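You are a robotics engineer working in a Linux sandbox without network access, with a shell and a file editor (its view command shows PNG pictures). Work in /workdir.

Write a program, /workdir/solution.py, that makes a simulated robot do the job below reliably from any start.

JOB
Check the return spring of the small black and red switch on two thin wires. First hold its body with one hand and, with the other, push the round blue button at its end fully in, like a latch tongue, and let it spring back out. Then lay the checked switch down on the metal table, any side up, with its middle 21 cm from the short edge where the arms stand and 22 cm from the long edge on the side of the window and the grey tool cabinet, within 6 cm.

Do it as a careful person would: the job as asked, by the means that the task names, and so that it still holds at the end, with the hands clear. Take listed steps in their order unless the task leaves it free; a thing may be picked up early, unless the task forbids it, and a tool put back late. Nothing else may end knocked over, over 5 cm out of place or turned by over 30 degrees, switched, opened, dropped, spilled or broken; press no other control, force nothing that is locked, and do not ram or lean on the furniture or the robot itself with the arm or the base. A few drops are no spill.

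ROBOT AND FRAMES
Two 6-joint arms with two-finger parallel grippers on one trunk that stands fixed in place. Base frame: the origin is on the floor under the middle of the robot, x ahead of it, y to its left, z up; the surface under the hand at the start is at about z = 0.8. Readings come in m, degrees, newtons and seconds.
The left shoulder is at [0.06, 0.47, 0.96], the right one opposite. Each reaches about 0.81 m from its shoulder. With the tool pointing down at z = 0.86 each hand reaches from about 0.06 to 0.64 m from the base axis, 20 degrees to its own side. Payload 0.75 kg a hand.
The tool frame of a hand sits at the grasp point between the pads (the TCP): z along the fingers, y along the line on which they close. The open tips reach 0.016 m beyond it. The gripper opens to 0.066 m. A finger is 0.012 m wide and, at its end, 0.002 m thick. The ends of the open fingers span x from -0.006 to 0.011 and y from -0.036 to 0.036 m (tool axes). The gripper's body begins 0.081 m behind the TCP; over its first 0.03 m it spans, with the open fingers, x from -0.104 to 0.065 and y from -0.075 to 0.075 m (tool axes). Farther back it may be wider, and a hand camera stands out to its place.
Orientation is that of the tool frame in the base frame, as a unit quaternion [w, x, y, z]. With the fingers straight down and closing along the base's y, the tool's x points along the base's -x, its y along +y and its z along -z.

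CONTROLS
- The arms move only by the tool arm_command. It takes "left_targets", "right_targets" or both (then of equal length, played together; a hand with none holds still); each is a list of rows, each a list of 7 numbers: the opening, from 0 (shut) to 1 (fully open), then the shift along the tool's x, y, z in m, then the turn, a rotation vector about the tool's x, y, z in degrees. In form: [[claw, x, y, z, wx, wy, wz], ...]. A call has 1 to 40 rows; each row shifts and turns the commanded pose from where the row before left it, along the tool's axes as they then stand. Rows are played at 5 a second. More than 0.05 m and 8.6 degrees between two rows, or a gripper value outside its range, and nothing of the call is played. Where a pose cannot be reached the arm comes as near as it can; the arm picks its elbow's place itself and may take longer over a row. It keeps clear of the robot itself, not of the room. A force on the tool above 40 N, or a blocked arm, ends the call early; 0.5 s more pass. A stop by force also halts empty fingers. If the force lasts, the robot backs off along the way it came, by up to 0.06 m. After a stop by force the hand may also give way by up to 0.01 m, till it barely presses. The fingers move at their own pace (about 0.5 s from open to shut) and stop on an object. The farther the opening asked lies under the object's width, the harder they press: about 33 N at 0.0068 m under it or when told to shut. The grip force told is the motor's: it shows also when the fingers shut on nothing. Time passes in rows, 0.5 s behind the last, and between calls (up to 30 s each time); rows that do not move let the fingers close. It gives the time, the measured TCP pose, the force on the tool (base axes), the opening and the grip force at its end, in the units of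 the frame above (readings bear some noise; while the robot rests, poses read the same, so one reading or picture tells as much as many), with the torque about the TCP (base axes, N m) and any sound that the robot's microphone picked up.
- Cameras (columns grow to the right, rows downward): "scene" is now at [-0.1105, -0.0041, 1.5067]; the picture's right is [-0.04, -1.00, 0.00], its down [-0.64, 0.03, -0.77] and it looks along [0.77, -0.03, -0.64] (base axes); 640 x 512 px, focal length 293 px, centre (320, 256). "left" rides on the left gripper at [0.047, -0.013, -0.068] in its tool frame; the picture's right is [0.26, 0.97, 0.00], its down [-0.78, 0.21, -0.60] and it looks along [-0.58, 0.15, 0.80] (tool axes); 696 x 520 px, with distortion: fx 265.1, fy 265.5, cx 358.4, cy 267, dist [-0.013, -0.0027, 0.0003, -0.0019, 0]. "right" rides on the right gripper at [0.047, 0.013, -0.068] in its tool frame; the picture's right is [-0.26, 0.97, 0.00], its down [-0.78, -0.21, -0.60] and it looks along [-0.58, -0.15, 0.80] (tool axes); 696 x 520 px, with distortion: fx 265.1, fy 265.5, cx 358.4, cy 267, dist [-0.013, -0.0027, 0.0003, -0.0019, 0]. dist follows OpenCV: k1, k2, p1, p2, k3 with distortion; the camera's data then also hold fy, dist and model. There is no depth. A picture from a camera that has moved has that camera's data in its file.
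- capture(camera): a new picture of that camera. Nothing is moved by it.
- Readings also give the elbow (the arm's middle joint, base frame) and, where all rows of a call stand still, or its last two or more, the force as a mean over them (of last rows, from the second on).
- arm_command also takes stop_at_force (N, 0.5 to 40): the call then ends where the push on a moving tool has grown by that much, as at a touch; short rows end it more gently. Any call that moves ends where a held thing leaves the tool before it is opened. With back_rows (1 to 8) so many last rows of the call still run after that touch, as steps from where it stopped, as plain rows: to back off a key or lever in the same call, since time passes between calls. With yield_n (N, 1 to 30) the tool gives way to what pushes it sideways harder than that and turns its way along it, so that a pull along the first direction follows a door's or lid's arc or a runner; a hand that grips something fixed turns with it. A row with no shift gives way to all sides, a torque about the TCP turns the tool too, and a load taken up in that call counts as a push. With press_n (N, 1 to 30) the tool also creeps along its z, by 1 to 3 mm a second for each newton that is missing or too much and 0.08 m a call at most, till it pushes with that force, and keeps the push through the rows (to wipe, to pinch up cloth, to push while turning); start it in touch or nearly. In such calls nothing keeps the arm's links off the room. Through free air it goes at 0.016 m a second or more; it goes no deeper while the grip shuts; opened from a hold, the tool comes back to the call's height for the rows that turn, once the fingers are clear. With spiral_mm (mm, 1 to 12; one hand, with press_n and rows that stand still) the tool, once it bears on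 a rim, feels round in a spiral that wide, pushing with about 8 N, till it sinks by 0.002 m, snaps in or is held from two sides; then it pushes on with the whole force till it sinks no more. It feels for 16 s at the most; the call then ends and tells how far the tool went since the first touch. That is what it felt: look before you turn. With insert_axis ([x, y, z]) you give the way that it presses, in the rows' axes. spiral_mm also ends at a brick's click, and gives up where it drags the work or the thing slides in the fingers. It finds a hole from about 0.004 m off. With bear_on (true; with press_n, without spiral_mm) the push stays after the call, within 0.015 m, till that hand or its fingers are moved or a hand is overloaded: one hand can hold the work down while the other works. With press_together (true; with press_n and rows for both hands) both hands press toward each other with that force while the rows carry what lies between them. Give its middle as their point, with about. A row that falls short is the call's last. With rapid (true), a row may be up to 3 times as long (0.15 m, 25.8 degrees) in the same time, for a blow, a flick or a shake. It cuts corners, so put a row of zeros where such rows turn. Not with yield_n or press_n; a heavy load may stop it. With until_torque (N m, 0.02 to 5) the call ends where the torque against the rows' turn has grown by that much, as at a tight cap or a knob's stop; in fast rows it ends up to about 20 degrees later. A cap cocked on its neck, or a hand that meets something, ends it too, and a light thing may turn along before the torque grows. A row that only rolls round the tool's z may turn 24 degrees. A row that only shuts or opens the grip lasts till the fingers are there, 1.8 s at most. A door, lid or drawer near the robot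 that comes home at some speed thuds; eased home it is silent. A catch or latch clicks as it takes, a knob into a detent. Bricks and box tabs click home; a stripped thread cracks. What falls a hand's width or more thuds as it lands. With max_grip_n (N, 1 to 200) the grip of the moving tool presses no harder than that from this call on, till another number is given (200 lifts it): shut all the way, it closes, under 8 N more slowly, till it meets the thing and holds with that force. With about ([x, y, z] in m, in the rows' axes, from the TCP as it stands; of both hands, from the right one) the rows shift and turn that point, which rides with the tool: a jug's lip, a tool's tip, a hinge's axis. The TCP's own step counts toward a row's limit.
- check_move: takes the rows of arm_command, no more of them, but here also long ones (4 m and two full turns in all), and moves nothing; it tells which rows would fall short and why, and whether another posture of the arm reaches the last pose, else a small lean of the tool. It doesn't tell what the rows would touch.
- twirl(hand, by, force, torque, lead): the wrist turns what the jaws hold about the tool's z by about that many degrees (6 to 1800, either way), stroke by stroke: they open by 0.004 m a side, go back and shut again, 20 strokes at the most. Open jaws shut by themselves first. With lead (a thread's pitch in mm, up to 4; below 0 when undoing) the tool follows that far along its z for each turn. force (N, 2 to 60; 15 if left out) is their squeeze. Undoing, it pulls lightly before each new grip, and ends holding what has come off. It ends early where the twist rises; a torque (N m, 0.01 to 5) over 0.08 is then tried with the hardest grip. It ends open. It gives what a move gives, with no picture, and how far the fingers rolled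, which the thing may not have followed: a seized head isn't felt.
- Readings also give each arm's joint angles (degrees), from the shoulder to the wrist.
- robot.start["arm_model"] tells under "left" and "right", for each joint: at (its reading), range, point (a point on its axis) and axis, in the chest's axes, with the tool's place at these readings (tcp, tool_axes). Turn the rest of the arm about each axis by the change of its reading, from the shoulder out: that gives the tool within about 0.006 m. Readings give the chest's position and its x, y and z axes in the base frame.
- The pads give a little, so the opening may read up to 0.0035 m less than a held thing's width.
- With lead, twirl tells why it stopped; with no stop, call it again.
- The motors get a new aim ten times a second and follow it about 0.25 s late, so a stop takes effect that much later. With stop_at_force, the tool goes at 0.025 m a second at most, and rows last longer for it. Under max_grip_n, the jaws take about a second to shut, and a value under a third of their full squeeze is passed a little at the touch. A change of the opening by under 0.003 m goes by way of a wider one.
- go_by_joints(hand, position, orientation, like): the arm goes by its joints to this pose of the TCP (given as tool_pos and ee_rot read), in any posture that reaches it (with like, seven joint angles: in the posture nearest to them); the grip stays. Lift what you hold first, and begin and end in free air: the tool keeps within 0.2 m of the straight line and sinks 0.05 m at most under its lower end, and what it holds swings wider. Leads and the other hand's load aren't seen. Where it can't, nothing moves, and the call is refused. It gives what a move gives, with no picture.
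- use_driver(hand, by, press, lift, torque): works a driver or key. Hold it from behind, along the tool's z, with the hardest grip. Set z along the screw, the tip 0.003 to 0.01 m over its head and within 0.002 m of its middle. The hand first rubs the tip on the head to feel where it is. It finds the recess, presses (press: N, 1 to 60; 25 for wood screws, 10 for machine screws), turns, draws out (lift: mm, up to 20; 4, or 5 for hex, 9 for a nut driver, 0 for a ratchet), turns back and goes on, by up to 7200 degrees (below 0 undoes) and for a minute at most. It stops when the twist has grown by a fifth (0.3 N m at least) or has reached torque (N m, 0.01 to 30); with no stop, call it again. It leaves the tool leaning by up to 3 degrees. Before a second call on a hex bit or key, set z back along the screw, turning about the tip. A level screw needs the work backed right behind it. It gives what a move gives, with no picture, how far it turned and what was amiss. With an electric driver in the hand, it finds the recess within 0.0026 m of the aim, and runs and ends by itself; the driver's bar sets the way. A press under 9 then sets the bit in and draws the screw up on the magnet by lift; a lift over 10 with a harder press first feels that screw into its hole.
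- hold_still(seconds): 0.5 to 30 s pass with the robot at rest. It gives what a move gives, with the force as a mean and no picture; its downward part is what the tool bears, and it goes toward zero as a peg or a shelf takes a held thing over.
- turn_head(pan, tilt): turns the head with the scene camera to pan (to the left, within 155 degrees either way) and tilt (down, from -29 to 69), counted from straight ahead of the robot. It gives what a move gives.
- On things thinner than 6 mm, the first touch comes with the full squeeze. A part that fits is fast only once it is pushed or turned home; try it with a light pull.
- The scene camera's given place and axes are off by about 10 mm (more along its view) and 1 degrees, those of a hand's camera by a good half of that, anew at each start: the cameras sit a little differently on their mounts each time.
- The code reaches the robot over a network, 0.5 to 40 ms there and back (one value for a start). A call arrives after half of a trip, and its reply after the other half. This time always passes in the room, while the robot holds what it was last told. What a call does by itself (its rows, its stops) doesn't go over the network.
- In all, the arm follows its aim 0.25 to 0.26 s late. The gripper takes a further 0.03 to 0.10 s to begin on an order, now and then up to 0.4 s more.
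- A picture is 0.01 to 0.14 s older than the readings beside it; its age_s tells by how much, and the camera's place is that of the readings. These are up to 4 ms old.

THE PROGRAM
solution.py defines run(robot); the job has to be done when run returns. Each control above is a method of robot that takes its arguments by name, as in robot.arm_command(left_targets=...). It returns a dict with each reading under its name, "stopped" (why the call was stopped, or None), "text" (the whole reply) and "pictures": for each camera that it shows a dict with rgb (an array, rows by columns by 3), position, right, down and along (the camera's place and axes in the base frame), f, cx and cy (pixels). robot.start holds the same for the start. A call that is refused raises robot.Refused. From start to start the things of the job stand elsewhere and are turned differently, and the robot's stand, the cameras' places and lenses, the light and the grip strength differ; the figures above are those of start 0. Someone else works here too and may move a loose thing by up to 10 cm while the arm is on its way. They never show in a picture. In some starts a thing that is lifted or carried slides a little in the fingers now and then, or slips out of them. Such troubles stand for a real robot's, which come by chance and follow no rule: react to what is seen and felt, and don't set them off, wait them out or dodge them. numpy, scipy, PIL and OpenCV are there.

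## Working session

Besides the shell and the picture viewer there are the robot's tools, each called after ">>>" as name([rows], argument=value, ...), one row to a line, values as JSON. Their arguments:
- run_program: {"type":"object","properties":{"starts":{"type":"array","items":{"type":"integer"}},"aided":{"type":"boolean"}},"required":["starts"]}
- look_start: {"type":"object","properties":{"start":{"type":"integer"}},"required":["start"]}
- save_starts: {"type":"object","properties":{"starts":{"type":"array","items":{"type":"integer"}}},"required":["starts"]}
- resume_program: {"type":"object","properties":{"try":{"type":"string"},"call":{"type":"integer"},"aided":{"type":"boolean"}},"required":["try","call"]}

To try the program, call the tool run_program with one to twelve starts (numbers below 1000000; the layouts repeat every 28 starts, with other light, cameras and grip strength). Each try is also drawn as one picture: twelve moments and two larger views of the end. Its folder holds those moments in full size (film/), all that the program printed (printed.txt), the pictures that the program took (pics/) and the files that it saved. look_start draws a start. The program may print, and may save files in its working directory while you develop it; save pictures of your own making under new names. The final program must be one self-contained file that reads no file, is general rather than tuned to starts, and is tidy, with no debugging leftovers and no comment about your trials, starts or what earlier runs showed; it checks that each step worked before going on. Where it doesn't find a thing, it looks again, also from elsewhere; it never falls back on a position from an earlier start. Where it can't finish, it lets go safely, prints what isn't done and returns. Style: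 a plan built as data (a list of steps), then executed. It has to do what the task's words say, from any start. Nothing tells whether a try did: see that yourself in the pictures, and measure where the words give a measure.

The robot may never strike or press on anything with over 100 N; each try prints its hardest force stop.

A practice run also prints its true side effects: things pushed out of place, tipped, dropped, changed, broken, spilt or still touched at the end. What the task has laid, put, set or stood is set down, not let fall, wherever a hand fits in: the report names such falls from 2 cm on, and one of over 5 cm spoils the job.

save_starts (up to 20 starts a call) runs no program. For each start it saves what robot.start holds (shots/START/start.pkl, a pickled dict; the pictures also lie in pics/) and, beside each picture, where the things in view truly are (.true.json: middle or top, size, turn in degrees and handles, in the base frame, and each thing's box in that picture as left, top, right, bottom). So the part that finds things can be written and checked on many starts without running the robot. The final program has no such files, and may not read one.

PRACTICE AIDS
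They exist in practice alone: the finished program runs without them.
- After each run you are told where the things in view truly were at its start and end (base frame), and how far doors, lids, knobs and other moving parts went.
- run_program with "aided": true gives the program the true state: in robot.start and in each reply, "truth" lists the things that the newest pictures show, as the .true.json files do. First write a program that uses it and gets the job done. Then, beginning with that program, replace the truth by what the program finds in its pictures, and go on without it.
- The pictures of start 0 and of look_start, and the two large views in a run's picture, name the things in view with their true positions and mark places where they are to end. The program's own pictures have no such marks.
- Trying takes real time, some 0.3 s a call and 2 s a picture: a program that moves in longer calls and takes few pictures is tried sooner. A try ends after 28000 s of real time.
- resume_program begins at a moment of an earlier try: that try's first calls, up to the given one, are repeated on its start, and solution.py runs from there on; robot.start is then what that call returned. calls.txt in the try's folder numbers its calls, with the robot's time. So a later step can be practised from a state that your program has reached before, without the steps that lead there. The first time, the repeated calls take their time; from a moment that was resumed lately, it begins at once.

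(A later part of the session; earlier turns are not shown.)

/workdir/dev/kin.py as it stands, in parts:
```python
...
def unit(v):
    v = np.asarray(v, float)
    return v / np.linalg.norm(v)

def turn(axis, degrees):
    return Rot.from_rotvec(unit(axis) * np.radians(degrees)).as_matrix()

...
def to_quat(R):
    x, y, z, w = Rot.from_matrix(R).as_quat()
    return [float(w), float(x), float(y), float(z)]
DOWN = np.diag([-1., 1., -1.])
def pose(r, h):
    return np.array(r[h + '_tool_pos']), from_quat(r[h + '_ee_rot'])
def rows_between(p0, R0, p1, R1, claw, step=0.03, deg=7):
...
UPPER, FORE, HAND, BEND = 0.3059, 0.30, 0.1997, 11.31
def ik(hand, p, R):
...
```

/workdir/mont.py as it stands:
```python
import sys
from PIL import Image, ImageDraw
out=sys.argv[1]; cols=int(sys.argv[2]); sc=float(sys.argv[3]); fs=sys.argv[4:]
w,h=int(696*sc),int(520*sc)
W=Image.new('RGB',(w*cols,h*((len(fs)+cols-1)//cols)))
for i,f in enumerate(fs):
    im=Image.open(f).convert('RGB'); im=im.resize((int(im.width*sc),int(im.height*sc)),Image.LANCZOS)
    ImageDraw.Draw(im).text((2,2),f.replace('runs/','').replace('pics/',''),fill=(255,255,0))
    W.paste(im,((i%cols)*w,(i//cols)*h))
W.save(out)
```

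>>> run_program(starts=[11,16,17], aided=true)

```text
start 11: the program ran to its end; ended at 24 s after 22 calls; force stops 0; side effects: none; picture: runs/003_start11/film.png
truly, at the start (base frame, m): panel push button middle [0.472, 0.062, 0.817], turned -159.0 degrees; blue button middle [0.438, 0.05, 0.816], slid to -0.0 (shut 0.0, open 0.004); aluminium plate top [0.4, 0.1, 0.8], turned 90.0 degrees; screwdriver middle [0.327, -0.247, 0.808], turned -54.0 degrees; paper slip middle [0.373, 0.072, 0.8], its own corners [[0.407, 0.03, 0.8], [0.4, 0.119, 0.8], [0.34, 0.115, 0.8], [0.347, 0.025, 0.8]], 100% lying open; ruler middle [0.5, -0.18, 0.801], turned 180.0 degrees; felt pen cap middle [0.371, 0.223, 0.806], turned 37.0 degrees; slim felt pen middle [0.336, 0.268, 0.806], turned 37.0 degrees; button wire middle [0.538, 0.112, 0.807]; pendant cable middle [0.521, 0.028, 0.729]; button wire middle [0.554, 0.118, 0.804]; folded cardboard strip middle [0.759, -0.191, 0.852], turned 93.0 degrees
truly, at the end (base frame, m): panel push button middle [0.472, 0.062, 0.817], turned -159.0 degrees; blue button middle [0.438, 0.05, 0.816], slid to -0.0 (shut 0.0, open 0.004); aluminium plate top [0.4, 0.1, 0.8], turned 90.0 degrees; slim felt pen middle [0.336, 0.268, 0.806], turned 37.0 degrees; screwdriver middle [0.327, -0.247, 0.808], turned -54.0 degrees; felt pen cap middle [0.371, 0.223, 0.806], turned 37.0 degrees
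truly, parts that move: blue button slides from 0 (shut) to 4 (open) mm: -0 at the start, -0 to -0 on the way, -0 at the end
left 0 35 [0.4631983  0.05862134 0.86533337] [0.462, 0.0603, 0.8643]
left 90 -10 [0.45653618 0.10228463 0.8601627 ] [0.4557, 0.1031, 0.8633]
left 180 -10 [0.43171537 0.04653618 0.8601627 ] [0.4306, 0.0483, 0.8611]
left 270 35 [0.46862134 0.0708017  0.86533337] [0.4668, 0.0702, 0.8667]

start 16: the program ran to its end; ended at 16 s after 14 calls; force stops 0; side effects: none; picture: runs/003_start16/film.png
truly, at the start (base frame, m): panel push button middle [0.612, -0.154, 0.818], turned -104.0 degrees; aluminium plate top [0.4, 0.0, 0.8], turned 90.0 degrees; felt pen cap middle [0.371, 0.123, 0.806], turned 37.0 degrees; slim felt pen middle [0.336, 0.168, 0.806], turned 37.0 degrees; paper slip middle [0.373, -0.027, 0.8], its own corners [[0.407, -0.07, 0.8], [0.4, 0.02, 0.8], [0.34, 0.015, 0.8], [0.347, -0.074, 0.8]], 100% lying open; button wire middle [0.579, -0.055, 0.814]; screwdriver middle [0.327, -0.347, 0.808], turned -54.0 degrees; button wire middle [0.584, -0.075, 0.811]; pendant cable middle [0.519, -0.07, 0.729]; ruler middle [0.5, -0.28, 0.801], turned -180.0 degrees
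truly, at the end (base frame, m): panel push button middle [0.612, -0.154, 0.818], turned -104.0 degrees; aluminium plate top [0.4, 0.0, 0.8], turned 90.0 degrees; screwdriver middle [0.327, -0.347, 0.808], turned -54.0 degrees; ruler middle [0.5, -0.28, 0.801], turned -180.0 degrees; slim felt pen middle [0.336, 0.168, 0.806], turned 37.0 degrees
truly, parts that move: blue button slides from 0 (shut) to 4 (open) mm: -0 at the start, -0 to -0 on the way, -0 at the end
right 0 35 [ 0.60971918 -0.16314785  0.86633337] [0.6096, -0.1658, 0.8675]
right 270 35 [ 0.60285215 -0.15171918  0.86633337] [0.6017, -0.1534, 0.8669]

start 17: the program ran to its end; ended at 6 s after 6 calls; force stops 0; side effects: none; picture: runs/003_start17/film.png
truly, at the start (base frame, m): panel push button middle [0.636, -0.013, 0.817], turned -67.0 degrees; aluminium plate top [0.4, 0.15, 0.8], turned 90.0 degrees; screwdriver middle [0.327, -0.197, 0.808], turned -54.0 degrees; paper slip middle [0.373, 0.122, 0.8], its own corners [[0.407, 0.08, 0.8], [0.4, 0.169, 0.8], [0.34, 0.165, 0.8], [0.347, 0.075, 0.8]], 100% lying open; felt pen cap middle [0.371, 0.273, 0.806], turned 37.0 degrees; ruler middle [0.5, -0.13, 0.801], turned 180.0 degrees; slim felt pen middle [0.336, 0.318, 0.806], turned 37.0 degrees; button wire middle [0.588, 0.096, 0.813]; button wire middle [0.597, 0.088, 0.817]; pendant cable middle [0.519, 0.079, 0.729]
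truly, at the end (base frame, m): panel push button middle [0.636, -0.013, 0.817], turned -67.0 degrees; aluminium plate top [0.4, 0.15, 0.8], turned 90.0 degrees; slim felt pen middle [0.336, 0.318, 0.806], turned 37.0 degrees; felt pen cap middle [0.371, 0.273, 0.806], turned 37.0 degrees; screwdriver middle [0.327, -0.197, 0.808], turned -54.0 degrees
```

```bash
cd /workdir; ls runs/003_start1[16]/pics/*.png | grep -v 000_; python3 mont.py v/a.png 3 0.95 $(ls runs/003_start1[16]/pics/*.png | grep -v '000_\|scene')
```

```text
runs/003_start11/pics/004_scene.png
runs/003_start11/pics/007_left.png
runs/003_start11/pics/012_left.png
runs/003_start11/pics/017_left.png
runs/003_start11/pics/021_left.png
runs/003_start16/pics/004_scene.png
runs/003_start16/pics/008_right.png
runs/003_start16/pics/013_right.png
```

View /workdir/v/a.png

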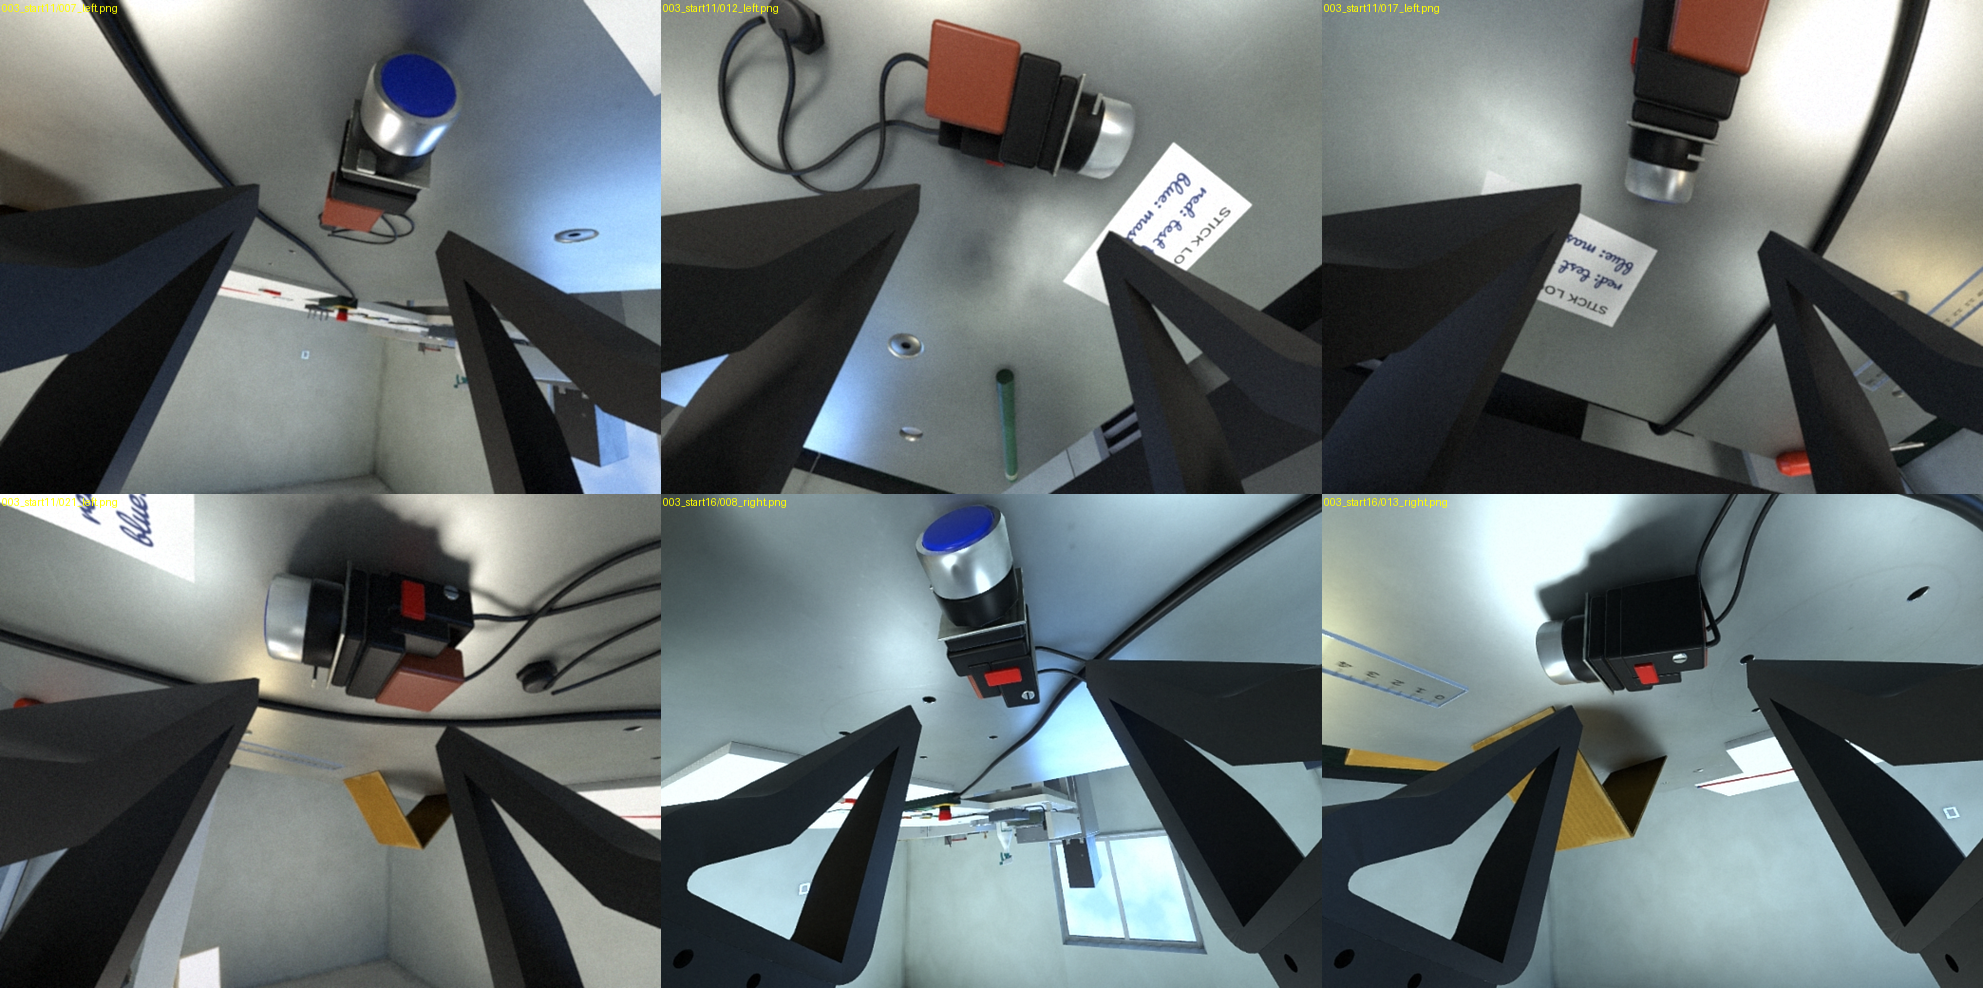

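```bash
cd /workdir; cat > zoom.py <<'E'
import sys
from PIL import Image, ImageDraw
import numpy as np
def zoom(f,x0,y0,w,h,k,gamma=0.7,step=20):
    im=Image.open(f).convert('RGB').crop((x0,y0,x0+w,y0+h)).resize((int(w*k),int(h*k)),Image.BICUBIC)
    im=Image.fromarray((255*(np.array(im)/255.)**gamma).astype('uint8'))
    d=ImageDraw.Draw(im)
    for x in range((x0//step+1)*step,x0+w,step):
        d.text(((x-x0+.5)*k-8,0),str(x),fill=(255,255,0))
        for y in range((y0//step+1)*step,y0+h,step):
            X,Y=(x-x0+.5)*k,(y-y0+.5)*k
            d.line([X-2,Y,X+2,Y],fill=(0,255,0));d.line([X,Y-2,X,Y+2],fill=(0,255,0))
    for y in range((y0//step+1)*step,y0+h,step): d.text((0,(y-y0+.5)*k-5),str(y),fill=(255,255,0))
    return im
def join(ims,cols,out):
    w=max(i.width for i in ims);h=max(i.height for i in ims)
    W=Image.new('RGB',(w*cols,h*((len(ims)+cols-1)//cols)))
    for i,m in enumerate(ims): W.paste(m,((i%cols)*w,(i//cols)*h))
    W.save(out)
E
python3 -c "
from zoom import *
P='runs/003_start11/pics/'
join([zoom(P+'012_left.png',265,5,250,200,3.5),zoom(P+'021_left.png',260,50,250,200,3.5),zoom(P+'007_left.png',290,50,250,200,3.5),zoom(P+'017_left.png',280,15,250,200,3.5)],2,'v/a.png')"
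```

```text
(no output)
```

View /workdir/v/a.png

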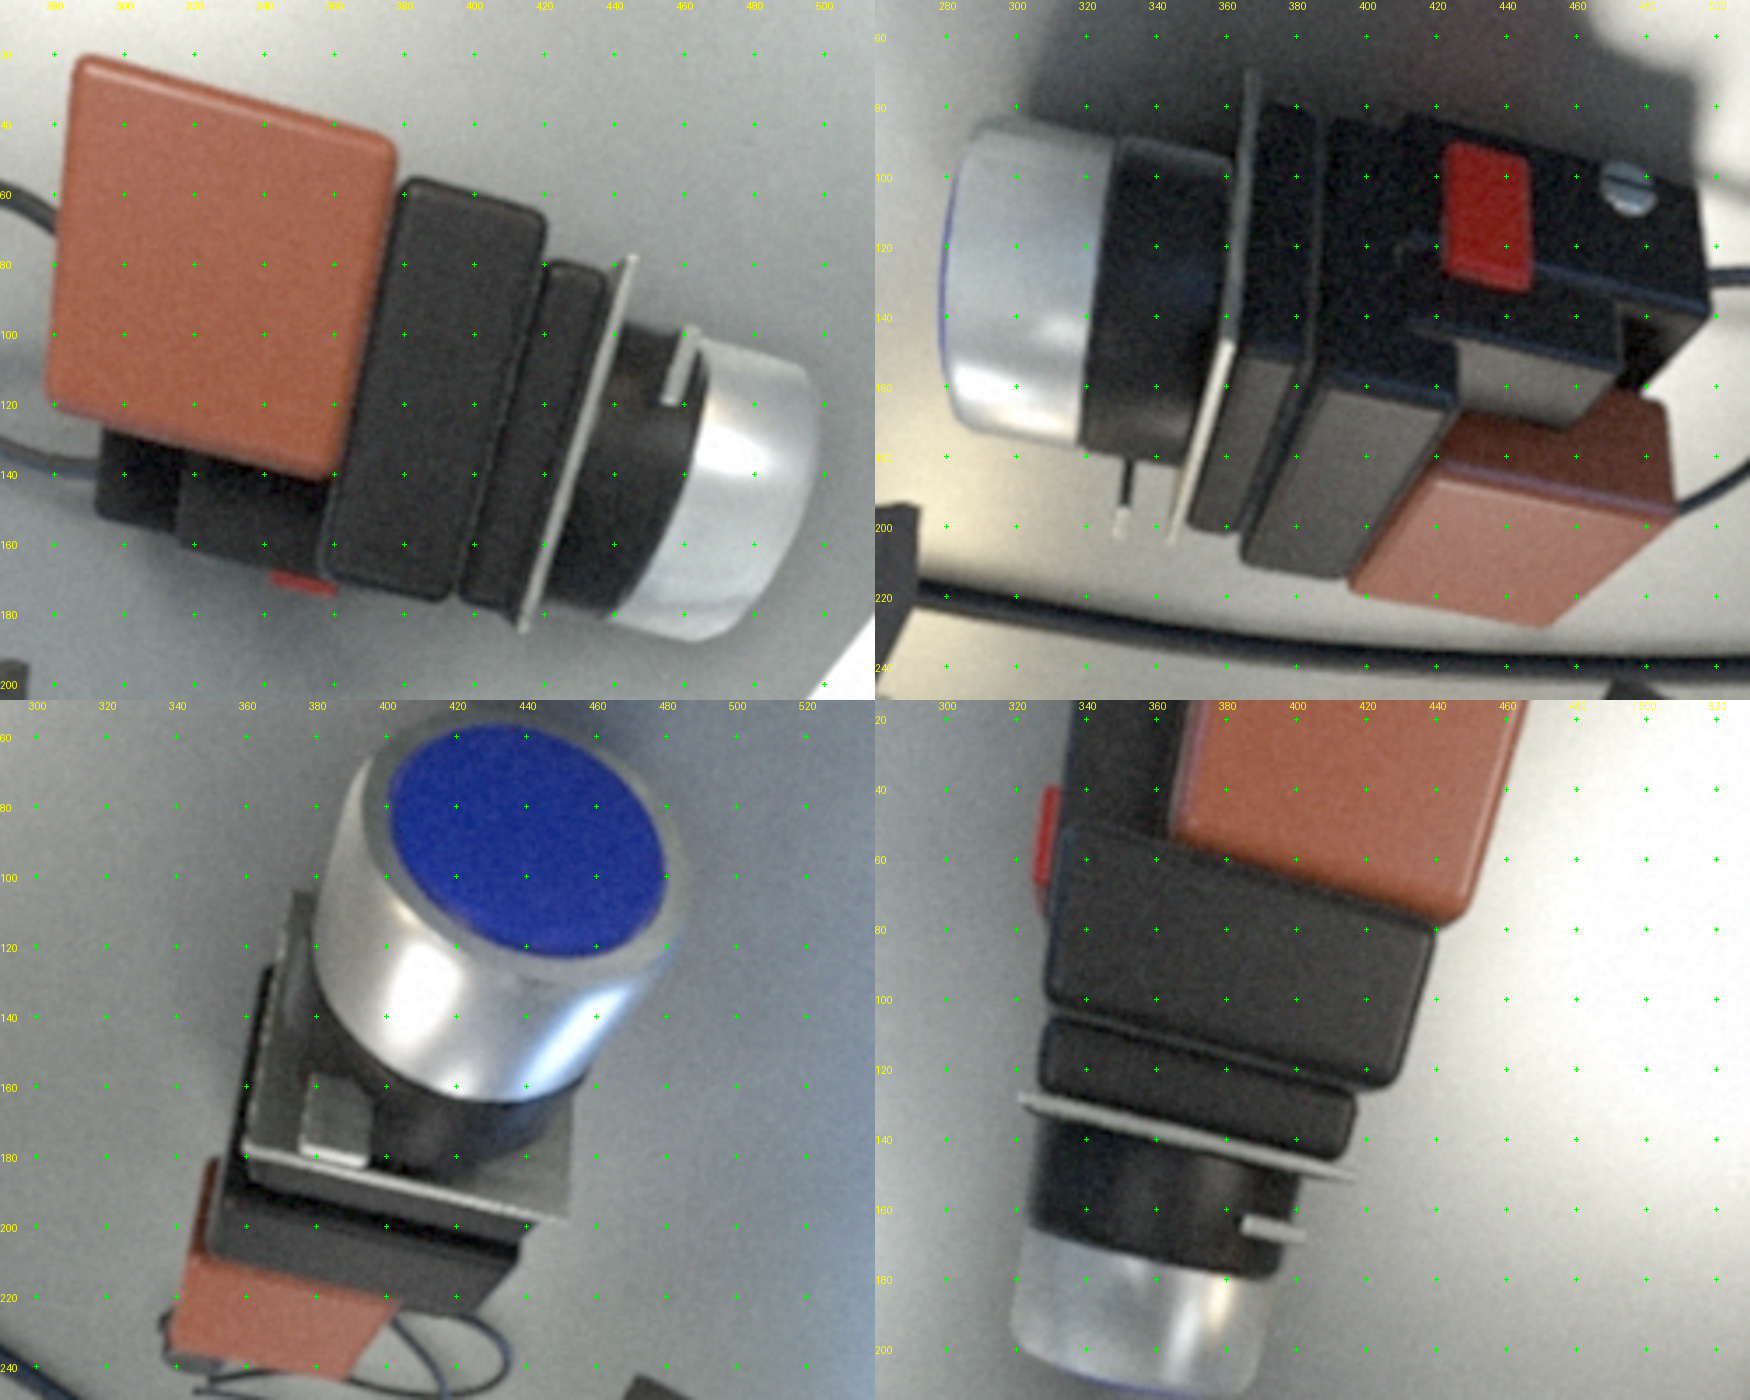

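```bash
cd /workdir; cat > dev/ba.py <<'E'
exec(open('/workdir/dev/kin.py').read())
import json,cv2
from scipy.optimize import least_squares
obs={'012':"rx0 ry1 rz1 286.5 19;rx1 ry1 rz1 379 44;rx1 ry0 rz1 360 143;rx0 ry0 rz1 276.5 121;mx0 my1 mz1 379 54;mx1 my1 mz1 421.5 65;mx1 my0 mz1 393 178;mx0 my0 mz1 354 168;px py1 pz1 445.5 78;px py0 pz1 413 184;bx0 by0 bz1 291 152;ux0 uy0 uz1 315 160;tx0 ty0 tz1 341 171;tx1 ty0 tz1 360 175.5",
'021':"rx1 ry0 rz1 421 182;rx0 ry0 rz1 489 197;rx0 ry1 rz1 451 229;rx1 ry1 rz1 394 218;mx1 my0 mz1 387 158;mx0 my0 mz1 426 165;mx1 my1 mz1 363 210;px py0 pz1 360 147;px py1 pz1 343.5 204;px py0 pz0 367 69;tx1 ty0 tz0 423 90;tx0 ty0 tz0 445 94;tx0 ty0 tz1 447 131;tx1 ty0 tz1 422.5 126;bx0 by0 bz1 499 139;bx0 by0 bz0 493 99;ux0 uy0 uz1 472 154",
'007':"px py1 pz1 359 177;px py0 pz1 451 198;px py1 pz0 373.5 104;rx0 ry1 rz1 337 234;rx0 ry0 rz1 389 244;rx1 ry0 rz1 404 221;mx1 my1 mz1 353 191;mx1 my0 mz1 438 210",
'017':"rx1 ry0 rz1 363 54;rx1 ry1 rz1 447 80;mx1 my0 mz1 328 101;mx1 my1 mz1 427 127;px py0 pz1 320 128;px py1 pz1 416 151"}
P='/workdir/runs/003_start11/pics/'
im=cv2.imread(P+'007_left.png').astype(float); m=((im[...,0]-im[...,2]>55)&(im[...,1]<.55*im[...,0])).astype('uint8')
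c=max(cv2.findContours(m,cv2.RETR_EXTERNAL,cv2.CHAIN_APPROX_NONE)[0],key=len)[:,0]
circ={'007':[('dx','dr',p) for p in c[::12]]+[('zx0','zr',p) for p in [(380,125),(400,155),(430,164),(450,160)]]+[('zx1','zr',p) for p in [(392.5,80),(400,102),(445,128)]],
 '021':[('zx0','zr',p) for p in [(327,90),(322.5,130),(318,175)]]+[('dx','dr',p) for p in [(278,130),(278,150),(282,103)]],
 '012':[('zx0','zr',p) for p in [(467,112),(461,142),(441,177)]]+[('zx1','zr',p) for p in [(498,130),(489,160)]],
 '017':[('zx0','zr',p) for p in [(324,166),(358,175),(390,180)]]}
names=sorted({n for o in obs.values() for e in o.split(';') for n in e.split()[:3]}|{'dx','dr','zx0','zx1','zr'})
init=dict(rx0=-35,rx1=-8,ry0=-6,ry1=18,rz1=17,mx0=-8,mx1=3,my0=-16,my1=16,mz1=16,px=11,py0=-17,py1=14,pz0=-16,pz1=15,bx0=-35,by0=-16,bz0=-17,bz1=-2,ux0=-25,uy0=-15,uz1=5,tx0=-16,tx1=-9,ty0=-18.5,tz0=-12,tz1=0,dx=40,dr=11,zx0=25,zx1=38,zr=14)
cams={k:json.load(open(P+k+'_left.json')) for k in obs}
Ro=turn([0,0,1],-159); co=np.array([0.472,0.062,0.817])
def res(x,verbose=False):
    v=dict(zip(names,x)); out=[]
    for i,k in enumerate(obs):
        e=x[len(names)+6*i:][:6]; C=cams[k]
        R=Rot.from_rotvec(np.radians(e[3:])).as_matrix()@np.array([C['right'],C['down'],C['along']]).T; p=np.array(C['position'])+e[:3]/1000
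        K=np.array([[C['f'],0,C['cx']],[0,C['fy'],C['cy']],[0,0,1]])
        def pr(X): return cv2.projectPoints(((np.atleast_2d(X)/1000@Ro.T+co-p)@R),np.zeros(3),np.zeros(3),K,np.array(C['dist'],float))[0][:,0]
        for o in obs[k].split(';'):
            a=o.split(); out+=list(pr([v[n] for n in a[:3]])[0]-[float(a[3]),float(a[4])])
        for nx,nr,q in circ[k]:
            t=np.linspace(0,2*np.pi,200); pts=pr(np.c_[0*t+v[nx],-1.6+v[nr]*np.cos(t),-0.9+v[nr]*np.sin(t)])
            j=np.argmin(np.linalg.norm(pts[:-1]-q,axis=1)); d=unit(pts[j+1]-pts[j]); w=pts[j]-q; out.append(d[0]*w[1]-d[1]*w[0])
        out+=list(e[:3]/8)+list(e[3:]/4)
    out+=[(v['rz1']-17)*3,(v['ry1']-18.5)*3,(v['ty0']+18.5)*3,(v['bx0']+35)*2,(v['dx']-39.5)*2,(v['bz0']+17)]
    return np.array(out)
s=least_squares(res,np.r_[[init[n] for n in names],np.zeros(24)],diff_step=None,loss='soft_l1')
print({n:round(a,1) for n,a in zip(names,map(float,s.x))}); print(np.round(s.x[len(names):].reshape(4,6),1)); print(np.sqrt(np.mean(s.fun**2)), np.abs(s.fun).max())
print(cams['012'])
E
python3 dev/ba.py
```

```text
{'bx0': -34.8, 'by0': -18.3, 'bz0': -18.4, 'bz1': 0.0, 'dr': 11.6, 'dx': 39.2, 'mx0': -8.6, 'mx1': 5.1, 'my0': -17.2, 'my1': 16.7, 'mz1': 16.3, 'px': 13.5, 'py0': -18.3, 'py1': 15.6, 'pz0': -17.5, 'pz1': 15.6, 'rx0': -36.9, 'rx1': -9.2, 'ry0': -8.7, 'ry1': 18.7, 'rz1': 16.8, 'tx0': -13.8, 'tx1': -5.8, 'ty0': -20.4, 'tz0': -11.5, 'tz1': 4.3, 'ux0': -23.9, 'uy0': -18.3, 'uz1': 9.1, 'zr': 14.7, 'zx0': 25.6, 'zx1': 39.5}
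[[-0.7  1.  -3.5 -1.2 -2.  -2. ]
 [-6.5 -6.8 -4.5  0.5 -4.9 -0.7]
 [-2.6 -9.2 -3.3  0.4 -2.8 -3.4]
 [-7.  -2.4 -2.9 -1.7 -2.4 -2.2]]
0.8547026013549305 5.607317351926081
{'position': [0.4809, 0.0734, 0.937], 'right': [-0.8119, -0.5823, 0.0414], 'down': [-0.5003, 0.7307, 0.4645], 'along': [-0.3007, 0.3564, -0.8846], 'f': 265.1, 'cx': 358.4, 'cy': 267.0, 'fy': 265.5, 'dist': [-0.013, -0.0027, 0.0003, -0.0019, 0], 'model': 'radial', 'age_s': 0.025}
```

```bash
cd /workdir; cat > /tmp/t.py <<'E'
exec(open('/workdir/dev/kin.py').read())
import pickle,cv2
tiles=[]
for s in range(18):
    d=pickle.load(open(f'/workdir/shots/{s}/start.pkl','rb'))
    for h in ('left','right'):
        p,R=pose(d,h); C=d['pictures'][h]
        Rc=np.array([C['right'],C['down'],C['along']]).T
        if s<4: print(s,h,np.round(R.T@(C['position']-p),4),np.round(R.T@C['along'],3),np.round(R.T@C['right'],3),C['f'],C['fy'],C['cx'],C['cy'],C['dist'],C['rgb'].shape,d['pictures']['scene']['f'])
        if h=='right':
            im=C['rgb'].copy()
            X=np.array([[x,y,.016] for x in (-.004,.004) for y in (-.033,.033)])
            K=np.array([[C['f'],0,C['cx']],[0,C['fy'],C['cy']],[0,0,1]])
            for q in cv2.projectPoints((X@R.T+p-C['position'])@Rc,np.zeros(3),np.zeros(3),K,C['dist'])[0][:,0]: cv2.circle(im,tuple(int(round(a)) for a in q),2,(0,255,0),-1)
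            tiles.append(im[150:310,200:520])
cv2.imwrite('v/a.png',np.vstack([np.hstack(tiles[i*6:i*6+6]) for i in range(3)])[...,::-1])
E
python3 /tmp/t.py
```

```text
0 left [ 0.0478 -0.0125 -0.0676] [-0.574  0.153  0.804] [ 0.256  0.967 -0.001] 265.1 265.5 358.4 267.0 [-0.013  -0.0027  0.0003 -0.0019  0.    ] (520, 696, 3) 293.0
0 right [ 0.0473  0.0126 -0.0685] [-0.575 -0.154  0.804] [-0.256  0.967  0.002] 265.1 265.5 358.4 267.0 [-0.013  -0.0027  0.0003 -0.0019  0.    ] (520, 696, 3) 293.0
1 left [ 0.0476 -0.0118 -0.0671] [-0.577  0.154  0.802] [ 0.258  0.966 -0.001] 265.1 265.5 358.4 267.0 [-0.013  -0.0027  0.0003 -0.0019  0.    ] (520, 696, 3) 267.9
1 right [ 0.0474  0.0125 -0.0689] [-0.577 -0.152  0.802] [-0.254  0.967  0.   ] 265.1 265.5 358.4 267.0 [-0.013  -0.0027  0.0003 -0.0019  0.    ] (520, 696, 3) 267.9
2 left [ 0.048  -0.0124 -0.0675] [-0.574  0.15   0.805] [0.254 0.967 0.001] 265.1 265.5 358.4 267.0 [-0.013  -0.0027  0.0003 -0.0019  0.    ] (520, 696, 3) 302.9
2 right [ 0.0496  0.0133 -0.067 ] [-0.575 -0.155  0.803] [-0.258  0.966  0.002] 265.1 265.5 358.4 267.0 [-0.013  -0.0027  0.0003 -0.0019  0.    ] (520, 696, 3) 302.9
3 left [ 0.0474 -0.0132 -0.0673] [-0.577  0.153  0.802] [ 0.257  0.967 -0.   ] 265.1 265.5 358.4 267.0 [-0.013  -0.0027  0.0003 -0.0019  0.    ] (520, 696, 3) 270.5
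3 right [ 0.0479  0.0125 -0.0687] [-0.576 -0.155  0.803] [-0.257  0.966  0.002] 265.1 265.5 358.4 267.0 [-0.013  -0.0027  0.0003 -0.0019  0.    ] (520, 696, 3) 270.5
```

View /workdir/v/a.png

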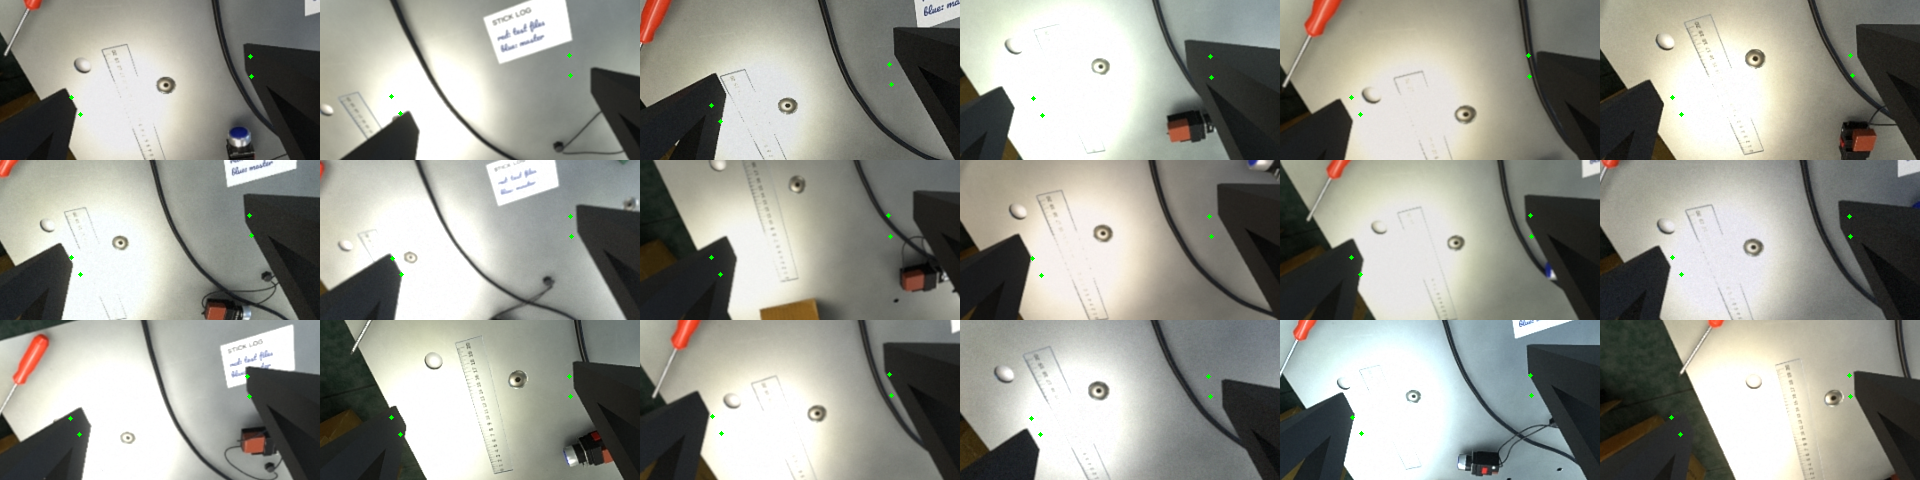

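```bash
cd /workdir; cat >> dev/kin.py <<'E'
def fk(hand, q):
    s = 1 if hand == 'left' else -1
    Y = turn([0, 0, 1], -s * q[0]); F = Y @ turn([0, 1, 0], q[1] + q[3])
    R = F @ Rot.from_euler('ZYZ', [-s * q[4], q[5], -s * q[6]], degrees=True).as_matrix()
    p = np.array([0.06, 0.47 * s, 0.96]) + UPPER * (Y @ turn([0, 1, 0], q[1] + BEND))[:, 2] + FORE * F[:, 2] + HAND * R[:, 2]
    return p, R
E
cat dev/kin.py > solution.py; cat >> solution.py <<'E'
def run(robot):
    np.set_printoptions(precision=2, suppress=True, linewidth=200)
    log = open('log.txt', 'w')
    park = {'left': [0.3, 0.5, 1.05], 'right': [0.3, -0.5, 1.05]}
    for h in park: robot.go_by_joints(hand=h, position=park[h], orientation=to_quat(DOWN))
    h = 'right'
    q = np.array([45., 35, 0, 70, -20, 45, 40]); cmd = fk(h, q)
    def show(tag, r):
        print(tag, 'lead', np.delete(q - ik(h, *pose(r, h))[0], 2), 'F', r[h + '_contact_force'], r['stopped'], file=log)
    r = robot.go_by_joints(hand=h, position=list(map(float, cmd[0])), orientation=to_quat(cmd[1]), like=list(map(float, q))); show('gbj', r)
    show('hold', robot.hold_still(seconds=1))
    show('zero', robot.arm_command(right_targets=[[1, 0, 0, 0, 0, 0, 0]]))
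    one = np.array([1., 1, 0, 1, 1, 1, 1])
    def step(d, tag):
        nonlocal q, cmd
        q = q + d; new = fk(h, q)
        r = robot.arm_command(right_targets=rows_between(*cmd, *new, 1, step=0.015)); cmd = new
        show(tag, r)
    for d in (-3, -.5, 0, .5, .5, .5, .5, 2): step(d * one, f'step {d}')
    show('hold', robot.hold_still(seconds=5))
    step(np.array([0, 20, 0, -40, 0, 0, 0]), 'far')
    show('hold', robot.hold_still(seconds=1))
    for d in (-3, 3): step(d * one, f'step {d}')
    step(np.array([0, 4, 0, -8, 0, 0, 0]), 'far22')
    step(np.array([0, 3, 0, -5, 0, 0, 0]), 'far17')
    step(np.array([0, -3, 0, 5, 0, 0, 0]), 'far22')
    step(np.array([0, -10, 0, 20, 0, 0, 0]), 'far42')
    for o in (0.5, 0.25, 0): print(o, robot.arm_command(right_targets=[[o, 0, 0, 0, 0, 0, 0]])['right_opening'], file=log)
    log.close()
E
```

```text
(no output)
```

>>> run_program(starts=[0,1], aided=true)

```text
start 0: the program ran to its end; ended at 35 s after 25 calls; force stops 0; side effects: none; picture: runs/004_start0/film.png
truly, at the start (base frame, m): panel push button middle [0.577, -0.053, 0.817], turned 180.0 degrees; blue button middle [0.541, -0.051, 0.816], slid to -0.0 (shut 0.0, open 0.004); aluminium plate top [0.4, 0.1, 0.8], turned 90.0 degrees; paper slip middle [0.373, 0.072, 0.8], its own corners [[0.407, 0.03, 0.8], [0.4, 0.119, 0.8], [0.34, 0.115, 0.8], [0.347, 0.025, 0.8]], 100% lying open; felt pen cap middle [0.371, 0.223, 0.806], turned 37.0 degrees; slim felt pen middle [0.336, 0.268, 0.806], turned 37.0 degrees; screwdriver middle [0.327, -0.247, 0.808], turned -54.0 degrees; ruler middle [0.5, -0.18, 0.801], turned 180.0 degrees; button wire middle [0.592, 0.016, 0.816]; pendant cable middle [0.521, 0.028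, 0.729]; button wire middle [0.615, 0.03, 0.807]
truly, at the end (base frame, m): panel push button middle [0.577, -0.053, 0.817], turned 180.0 degrees; aluminium plate top [0.4, 0.1, 0.8], turned 90.0 degrees; button wire middle [0.592, 0.016, 0.816]; button wire middle [0.615, 0.03, 0.807]; pendant cable middle [0.521, 0.028, 0.729]; ruler middle [0.5, -0.18, 0.801], turned 180.0 degrees; paper slip middle [0.373, 0.072, 0.8], its own corners [[0.407, 0.03, 0.8], [0.4, 0.119, 0.8], [0.34, 0.115, 0.8], [0.347, 0.025, 0.8]], 100% lying open; folded cardboard strip middle [0.759, -0.191, 0.852], turned 93.0 degrees; felt pen cap middle [0.371, 0.223, 0.806], turned 37.0 degrees; slim felt pen middle [0.336, 0.268, 0.806], turned 37.0 degrees; screwdriver middle [0.327, -0.247, 0.808], turned -54.0 degrees
truly, parts that move: blue button slides from 0 (shut) to 4 (open) mm: -0 at the start, -0 to -0 on the way, -0 at the end

start 1: the program ran to its end; ended at 34 s after 25 calls; force stops 0; side effects: none; picture: runs/004_start1/film.png
truly, at the start (base frame, m): panel push button middle [0.58, 0.027, 0.817], turned 24.0 degrees; aluminium plate top [0.4, -0.1, 0.8], turned 90.0 degrees; slim felt pen middle [0.336, 0.068, 0.806], turned 37.0 degrees; felt pen cap middle [0.371, 0.023, 0.806], turned 37.0 degrees; paper slip middle [0.374, -0.127, 0.8], its own corners [[0.407, -0.17, 0.8], [0.4, -0.08, 0.8], [0.34, -0.085, 0.8], [0.347, -0.174, 0.8]], 100% lying open; button wire middle [0.528, -0.039, 0.807]; button wire middle [0.563, -0.046, 0.821]; screwdriver middle [0.327, -0.447, 0.808], turned -54.0 degrees; pendant cable middle [0.521, -0.171, 0.729]; ruler middle [0.5, -0.38, 0.801], turned -180.0 degrees
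truly, at the end (base frame, m): panel push button middle [0.58, 0.027, 0.817], turned 24.0 degrees; aluminium plate top [0.4, -0.1, 0.8], turned 90.0 degrees; button wire middle [0.563, -0.046, 0.821]; button wire middle [0.528, -0.039, 0.807]; felt pen cap middle [0.371, 0.023, 0.806], turned 37.0 degrees; pendant cable middle [0.521, -0.171, 0.729]; paper slip middle [0.374, -0.127, 0.8], its own corners [[0.407, -0.17, 0.8], [0.4, -0.08, 0.8], [0.34, -0.085, 0.8], [0.347, -0.174, 0.8]], 100% lying open; slim felt pen middle [0.336, 0.068, 0.806], turned 37.0 degrees; emergency stop button middle [0.956, 0.137, 0.852], slid to 0.0 (shut 0.0, open 0.005); ruler middle [0.5, -0.38, 0.801], turned -180.0 degrees; folded cardboard strip middle [0.759, -0.391, 0.852], turned 93.0 degrees
truly, parts that move: emergency stop button slides from 0 (shut) to 5 (open) mm: 0 at the start, 0 to 0 on the way, 0 at the end; pendant run key slides from 0 (shut) to 2 (open) mm: -0 at the start, -0 to -0 on the way, -0 at the end
```

```bash
cd /workdir; find runs -name log.txt | xargs cat
```

```text
gbj lead [ 0.02 -0.27 -0.98  0.19 -0.37 -0.15] F [-13.0, -13.9, 0.3] None
hold lead [-0.04 -0.43 -0.61  0.2  -0.45 -0.28] F [-12.9, -13.2, -0.1] None
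zero lead [-0.04 -0.46 -0.55  0.19 -0.47 -0.27] F [-11.0, -12.4, 0.5] None
step -3 lead [ 0.02 -2.84 -0.91 -0.04 -0.05 -0.01] F [4.2, 4.2, -5.4] None
step -0.5 lead [-0.07 -2.78 -1.17 -0.08  0.04 -0.53] F [1.9, 2.7, -7.1] None
step 0 lead [-0.07 -2.74 -1.19  0.12  0.11 -0.76] F [2.5, 2.5, -6.6] None
step 0.5 lead [ 0.14 -2.27 -0.54  0.22 -0.11 -0.07] F [-4.1, -3.5, -6.1] None
step 0.5 lead [ 0.1  -1.77 -0.27  0.51  0.38 -0.29] F [9.6, 9.9, 1.7] None
step 0.5 lead [ 0.17 -1.22 -0.61  0.11  0.82  0.1 ] F [7.7, 7.1, 2.3] None
step 0.5 lead [-0.07 -0.7  -0.1   0.32 -0.08 -0.24] F [-1.8, -1.6, 1.8] None
step 2 lead [ 0.18 -0.37 -0.09  0.12  0.37  0.12] F [0.8, -0.3, 4.0] None
hold lead [ 0.17 -0.49 -0.24 -0.07  0.32  0.3 ] F [-1.5, -2.7, 2.6] None
far lead [ 0.02  0.03 -1.82  0.04  0.66 -0.16] F [-23.3, -23.9, -3.5] None
hold lead [-0.04 -0.24 -1.28  0.17  0.3  -0.28] F [-18.1, -20.3, -2.0] None
step -3 lead [-0.19 -2.58 -1.7   0.17  0.27 -0.54] F [-0.3, -0.8, -6.0] None
step 3 lead [ 0.17 -0.52 -0.66 -0.01  0.16 -0.18] F [4.5, 5.8, 5.2] None
far22 lead [ 0.09 -0.48 -1.07 -0.06  0.22 -0.17] F [-18.7, -20.8, -1.6] None
far17 lead [ 0.08 -0.09 -1.82  0.05  0.25 -0.55] F [-13.2, -15.9, -0.5] None
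far22 lead [ 0.1  -2.76 -1.45  0.    0.8  -0.29] F [12.7, 13.3, -4.0] None
far42 lead [ 0.07 -3.33  0.1   0.18  0.29 -0.38] F [23.5, 23.2, -2.0] None
0.5 0.033
0.25 0.0169
0 0.0
gbj lead [ 0.15 -0.44 -0.69 -0.34 -0.68  0.44] F [-15.1, -14.3, -0.2] None
hold lead [ 0.08 -0.54 -0.56 -0.12 -0.48  0.12] F [-10.1, -12.1, 1.5] None
zero lead [ 0.08 -0.57 -0.5  -0.14 -0.51  0.14] F [-10.8, -11.6, 0.5] None
step -3 lead [-0.07 -2.91 -0.85 -0.45 -0.4   0.17] F [0.1, 0.8, -7.0] None
step -0.5 lead [-0.16 -2.95 -0.66 -0.31 -0.4   0.01] F [4.5, 4.5, -5.4] None
step 0 lead [-0.12 -2.84 -0.53 -0.19 -0.26  0.02] F [7.3, 8.7, -3.7] None
step 0.5 lead [ 0.13 -2.35 -0.08 -0.18  0.2   0.27] F [13.7, 10.8, -1.5] None
step 0.5 lead [-0.   -1.81 -0.03  0.44  0.05 -0.38] F [7.4, 5.1, -0.8] None
step 0.5 lead [ 0.03 -1.34 -0.28  0.47  0.33 -0.47] F [3.6, 3.8, 0.2] None
step 0.5 lead [ 0.04 -0.89  0.29  0.01 -0.29 -0.16] F [-0.8, -1.8, 1.2] None
step 2 lead [ 0.11 -0.38  0.19  0.05  0.14 -0.07] F [3.0, 1.6, 5.2] None
hold lead [-0.01 -0.57  0.04  0.17 -0.08 -0.28] F [-2.0, -3.0, 2.1] None
far lead [ 0.05 -0.51 -0.9   0.18 -0.07 -0.25] F [-25.3, -26.4, -4.2] None
hold lead [ 0.03 -0.81 -0.32  0.18 -0.35 -0.3 ] F [-23.3, -26.0, -3.1] None
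step -3 lead [-0.12 -2.93  0.02 -0.22 -0.33 -0.01] F [24.6, 24.1, 2.7] None
step 3 lead [ 0.19 -0.43 -0.31 -0.04  0.46  0.4 ] F [5.0, 4.1, 5.3] None
far22 lead [ 0.16 -1.41  0.16 -0.46 -0.48  0.33] F [7.0, 7.8, 3.5] None
far17 lead [ 0.15 -0.64 -0.85 -0.33 -0.43  0.11] F [-13.9, -16.3, -0.8] None
far22 lead [ 0.1  -3.57  0.65 -0.12 -0.39 -0.18] F [21.6, 22.2, -2.0] None
far42 lead [ 0.05 -3.55  0.96  0.06 -0.54 -0.34] F [26.2, 25.0, -1.4] None
0.5 0.033
0.25 0.017
0 0.0
```

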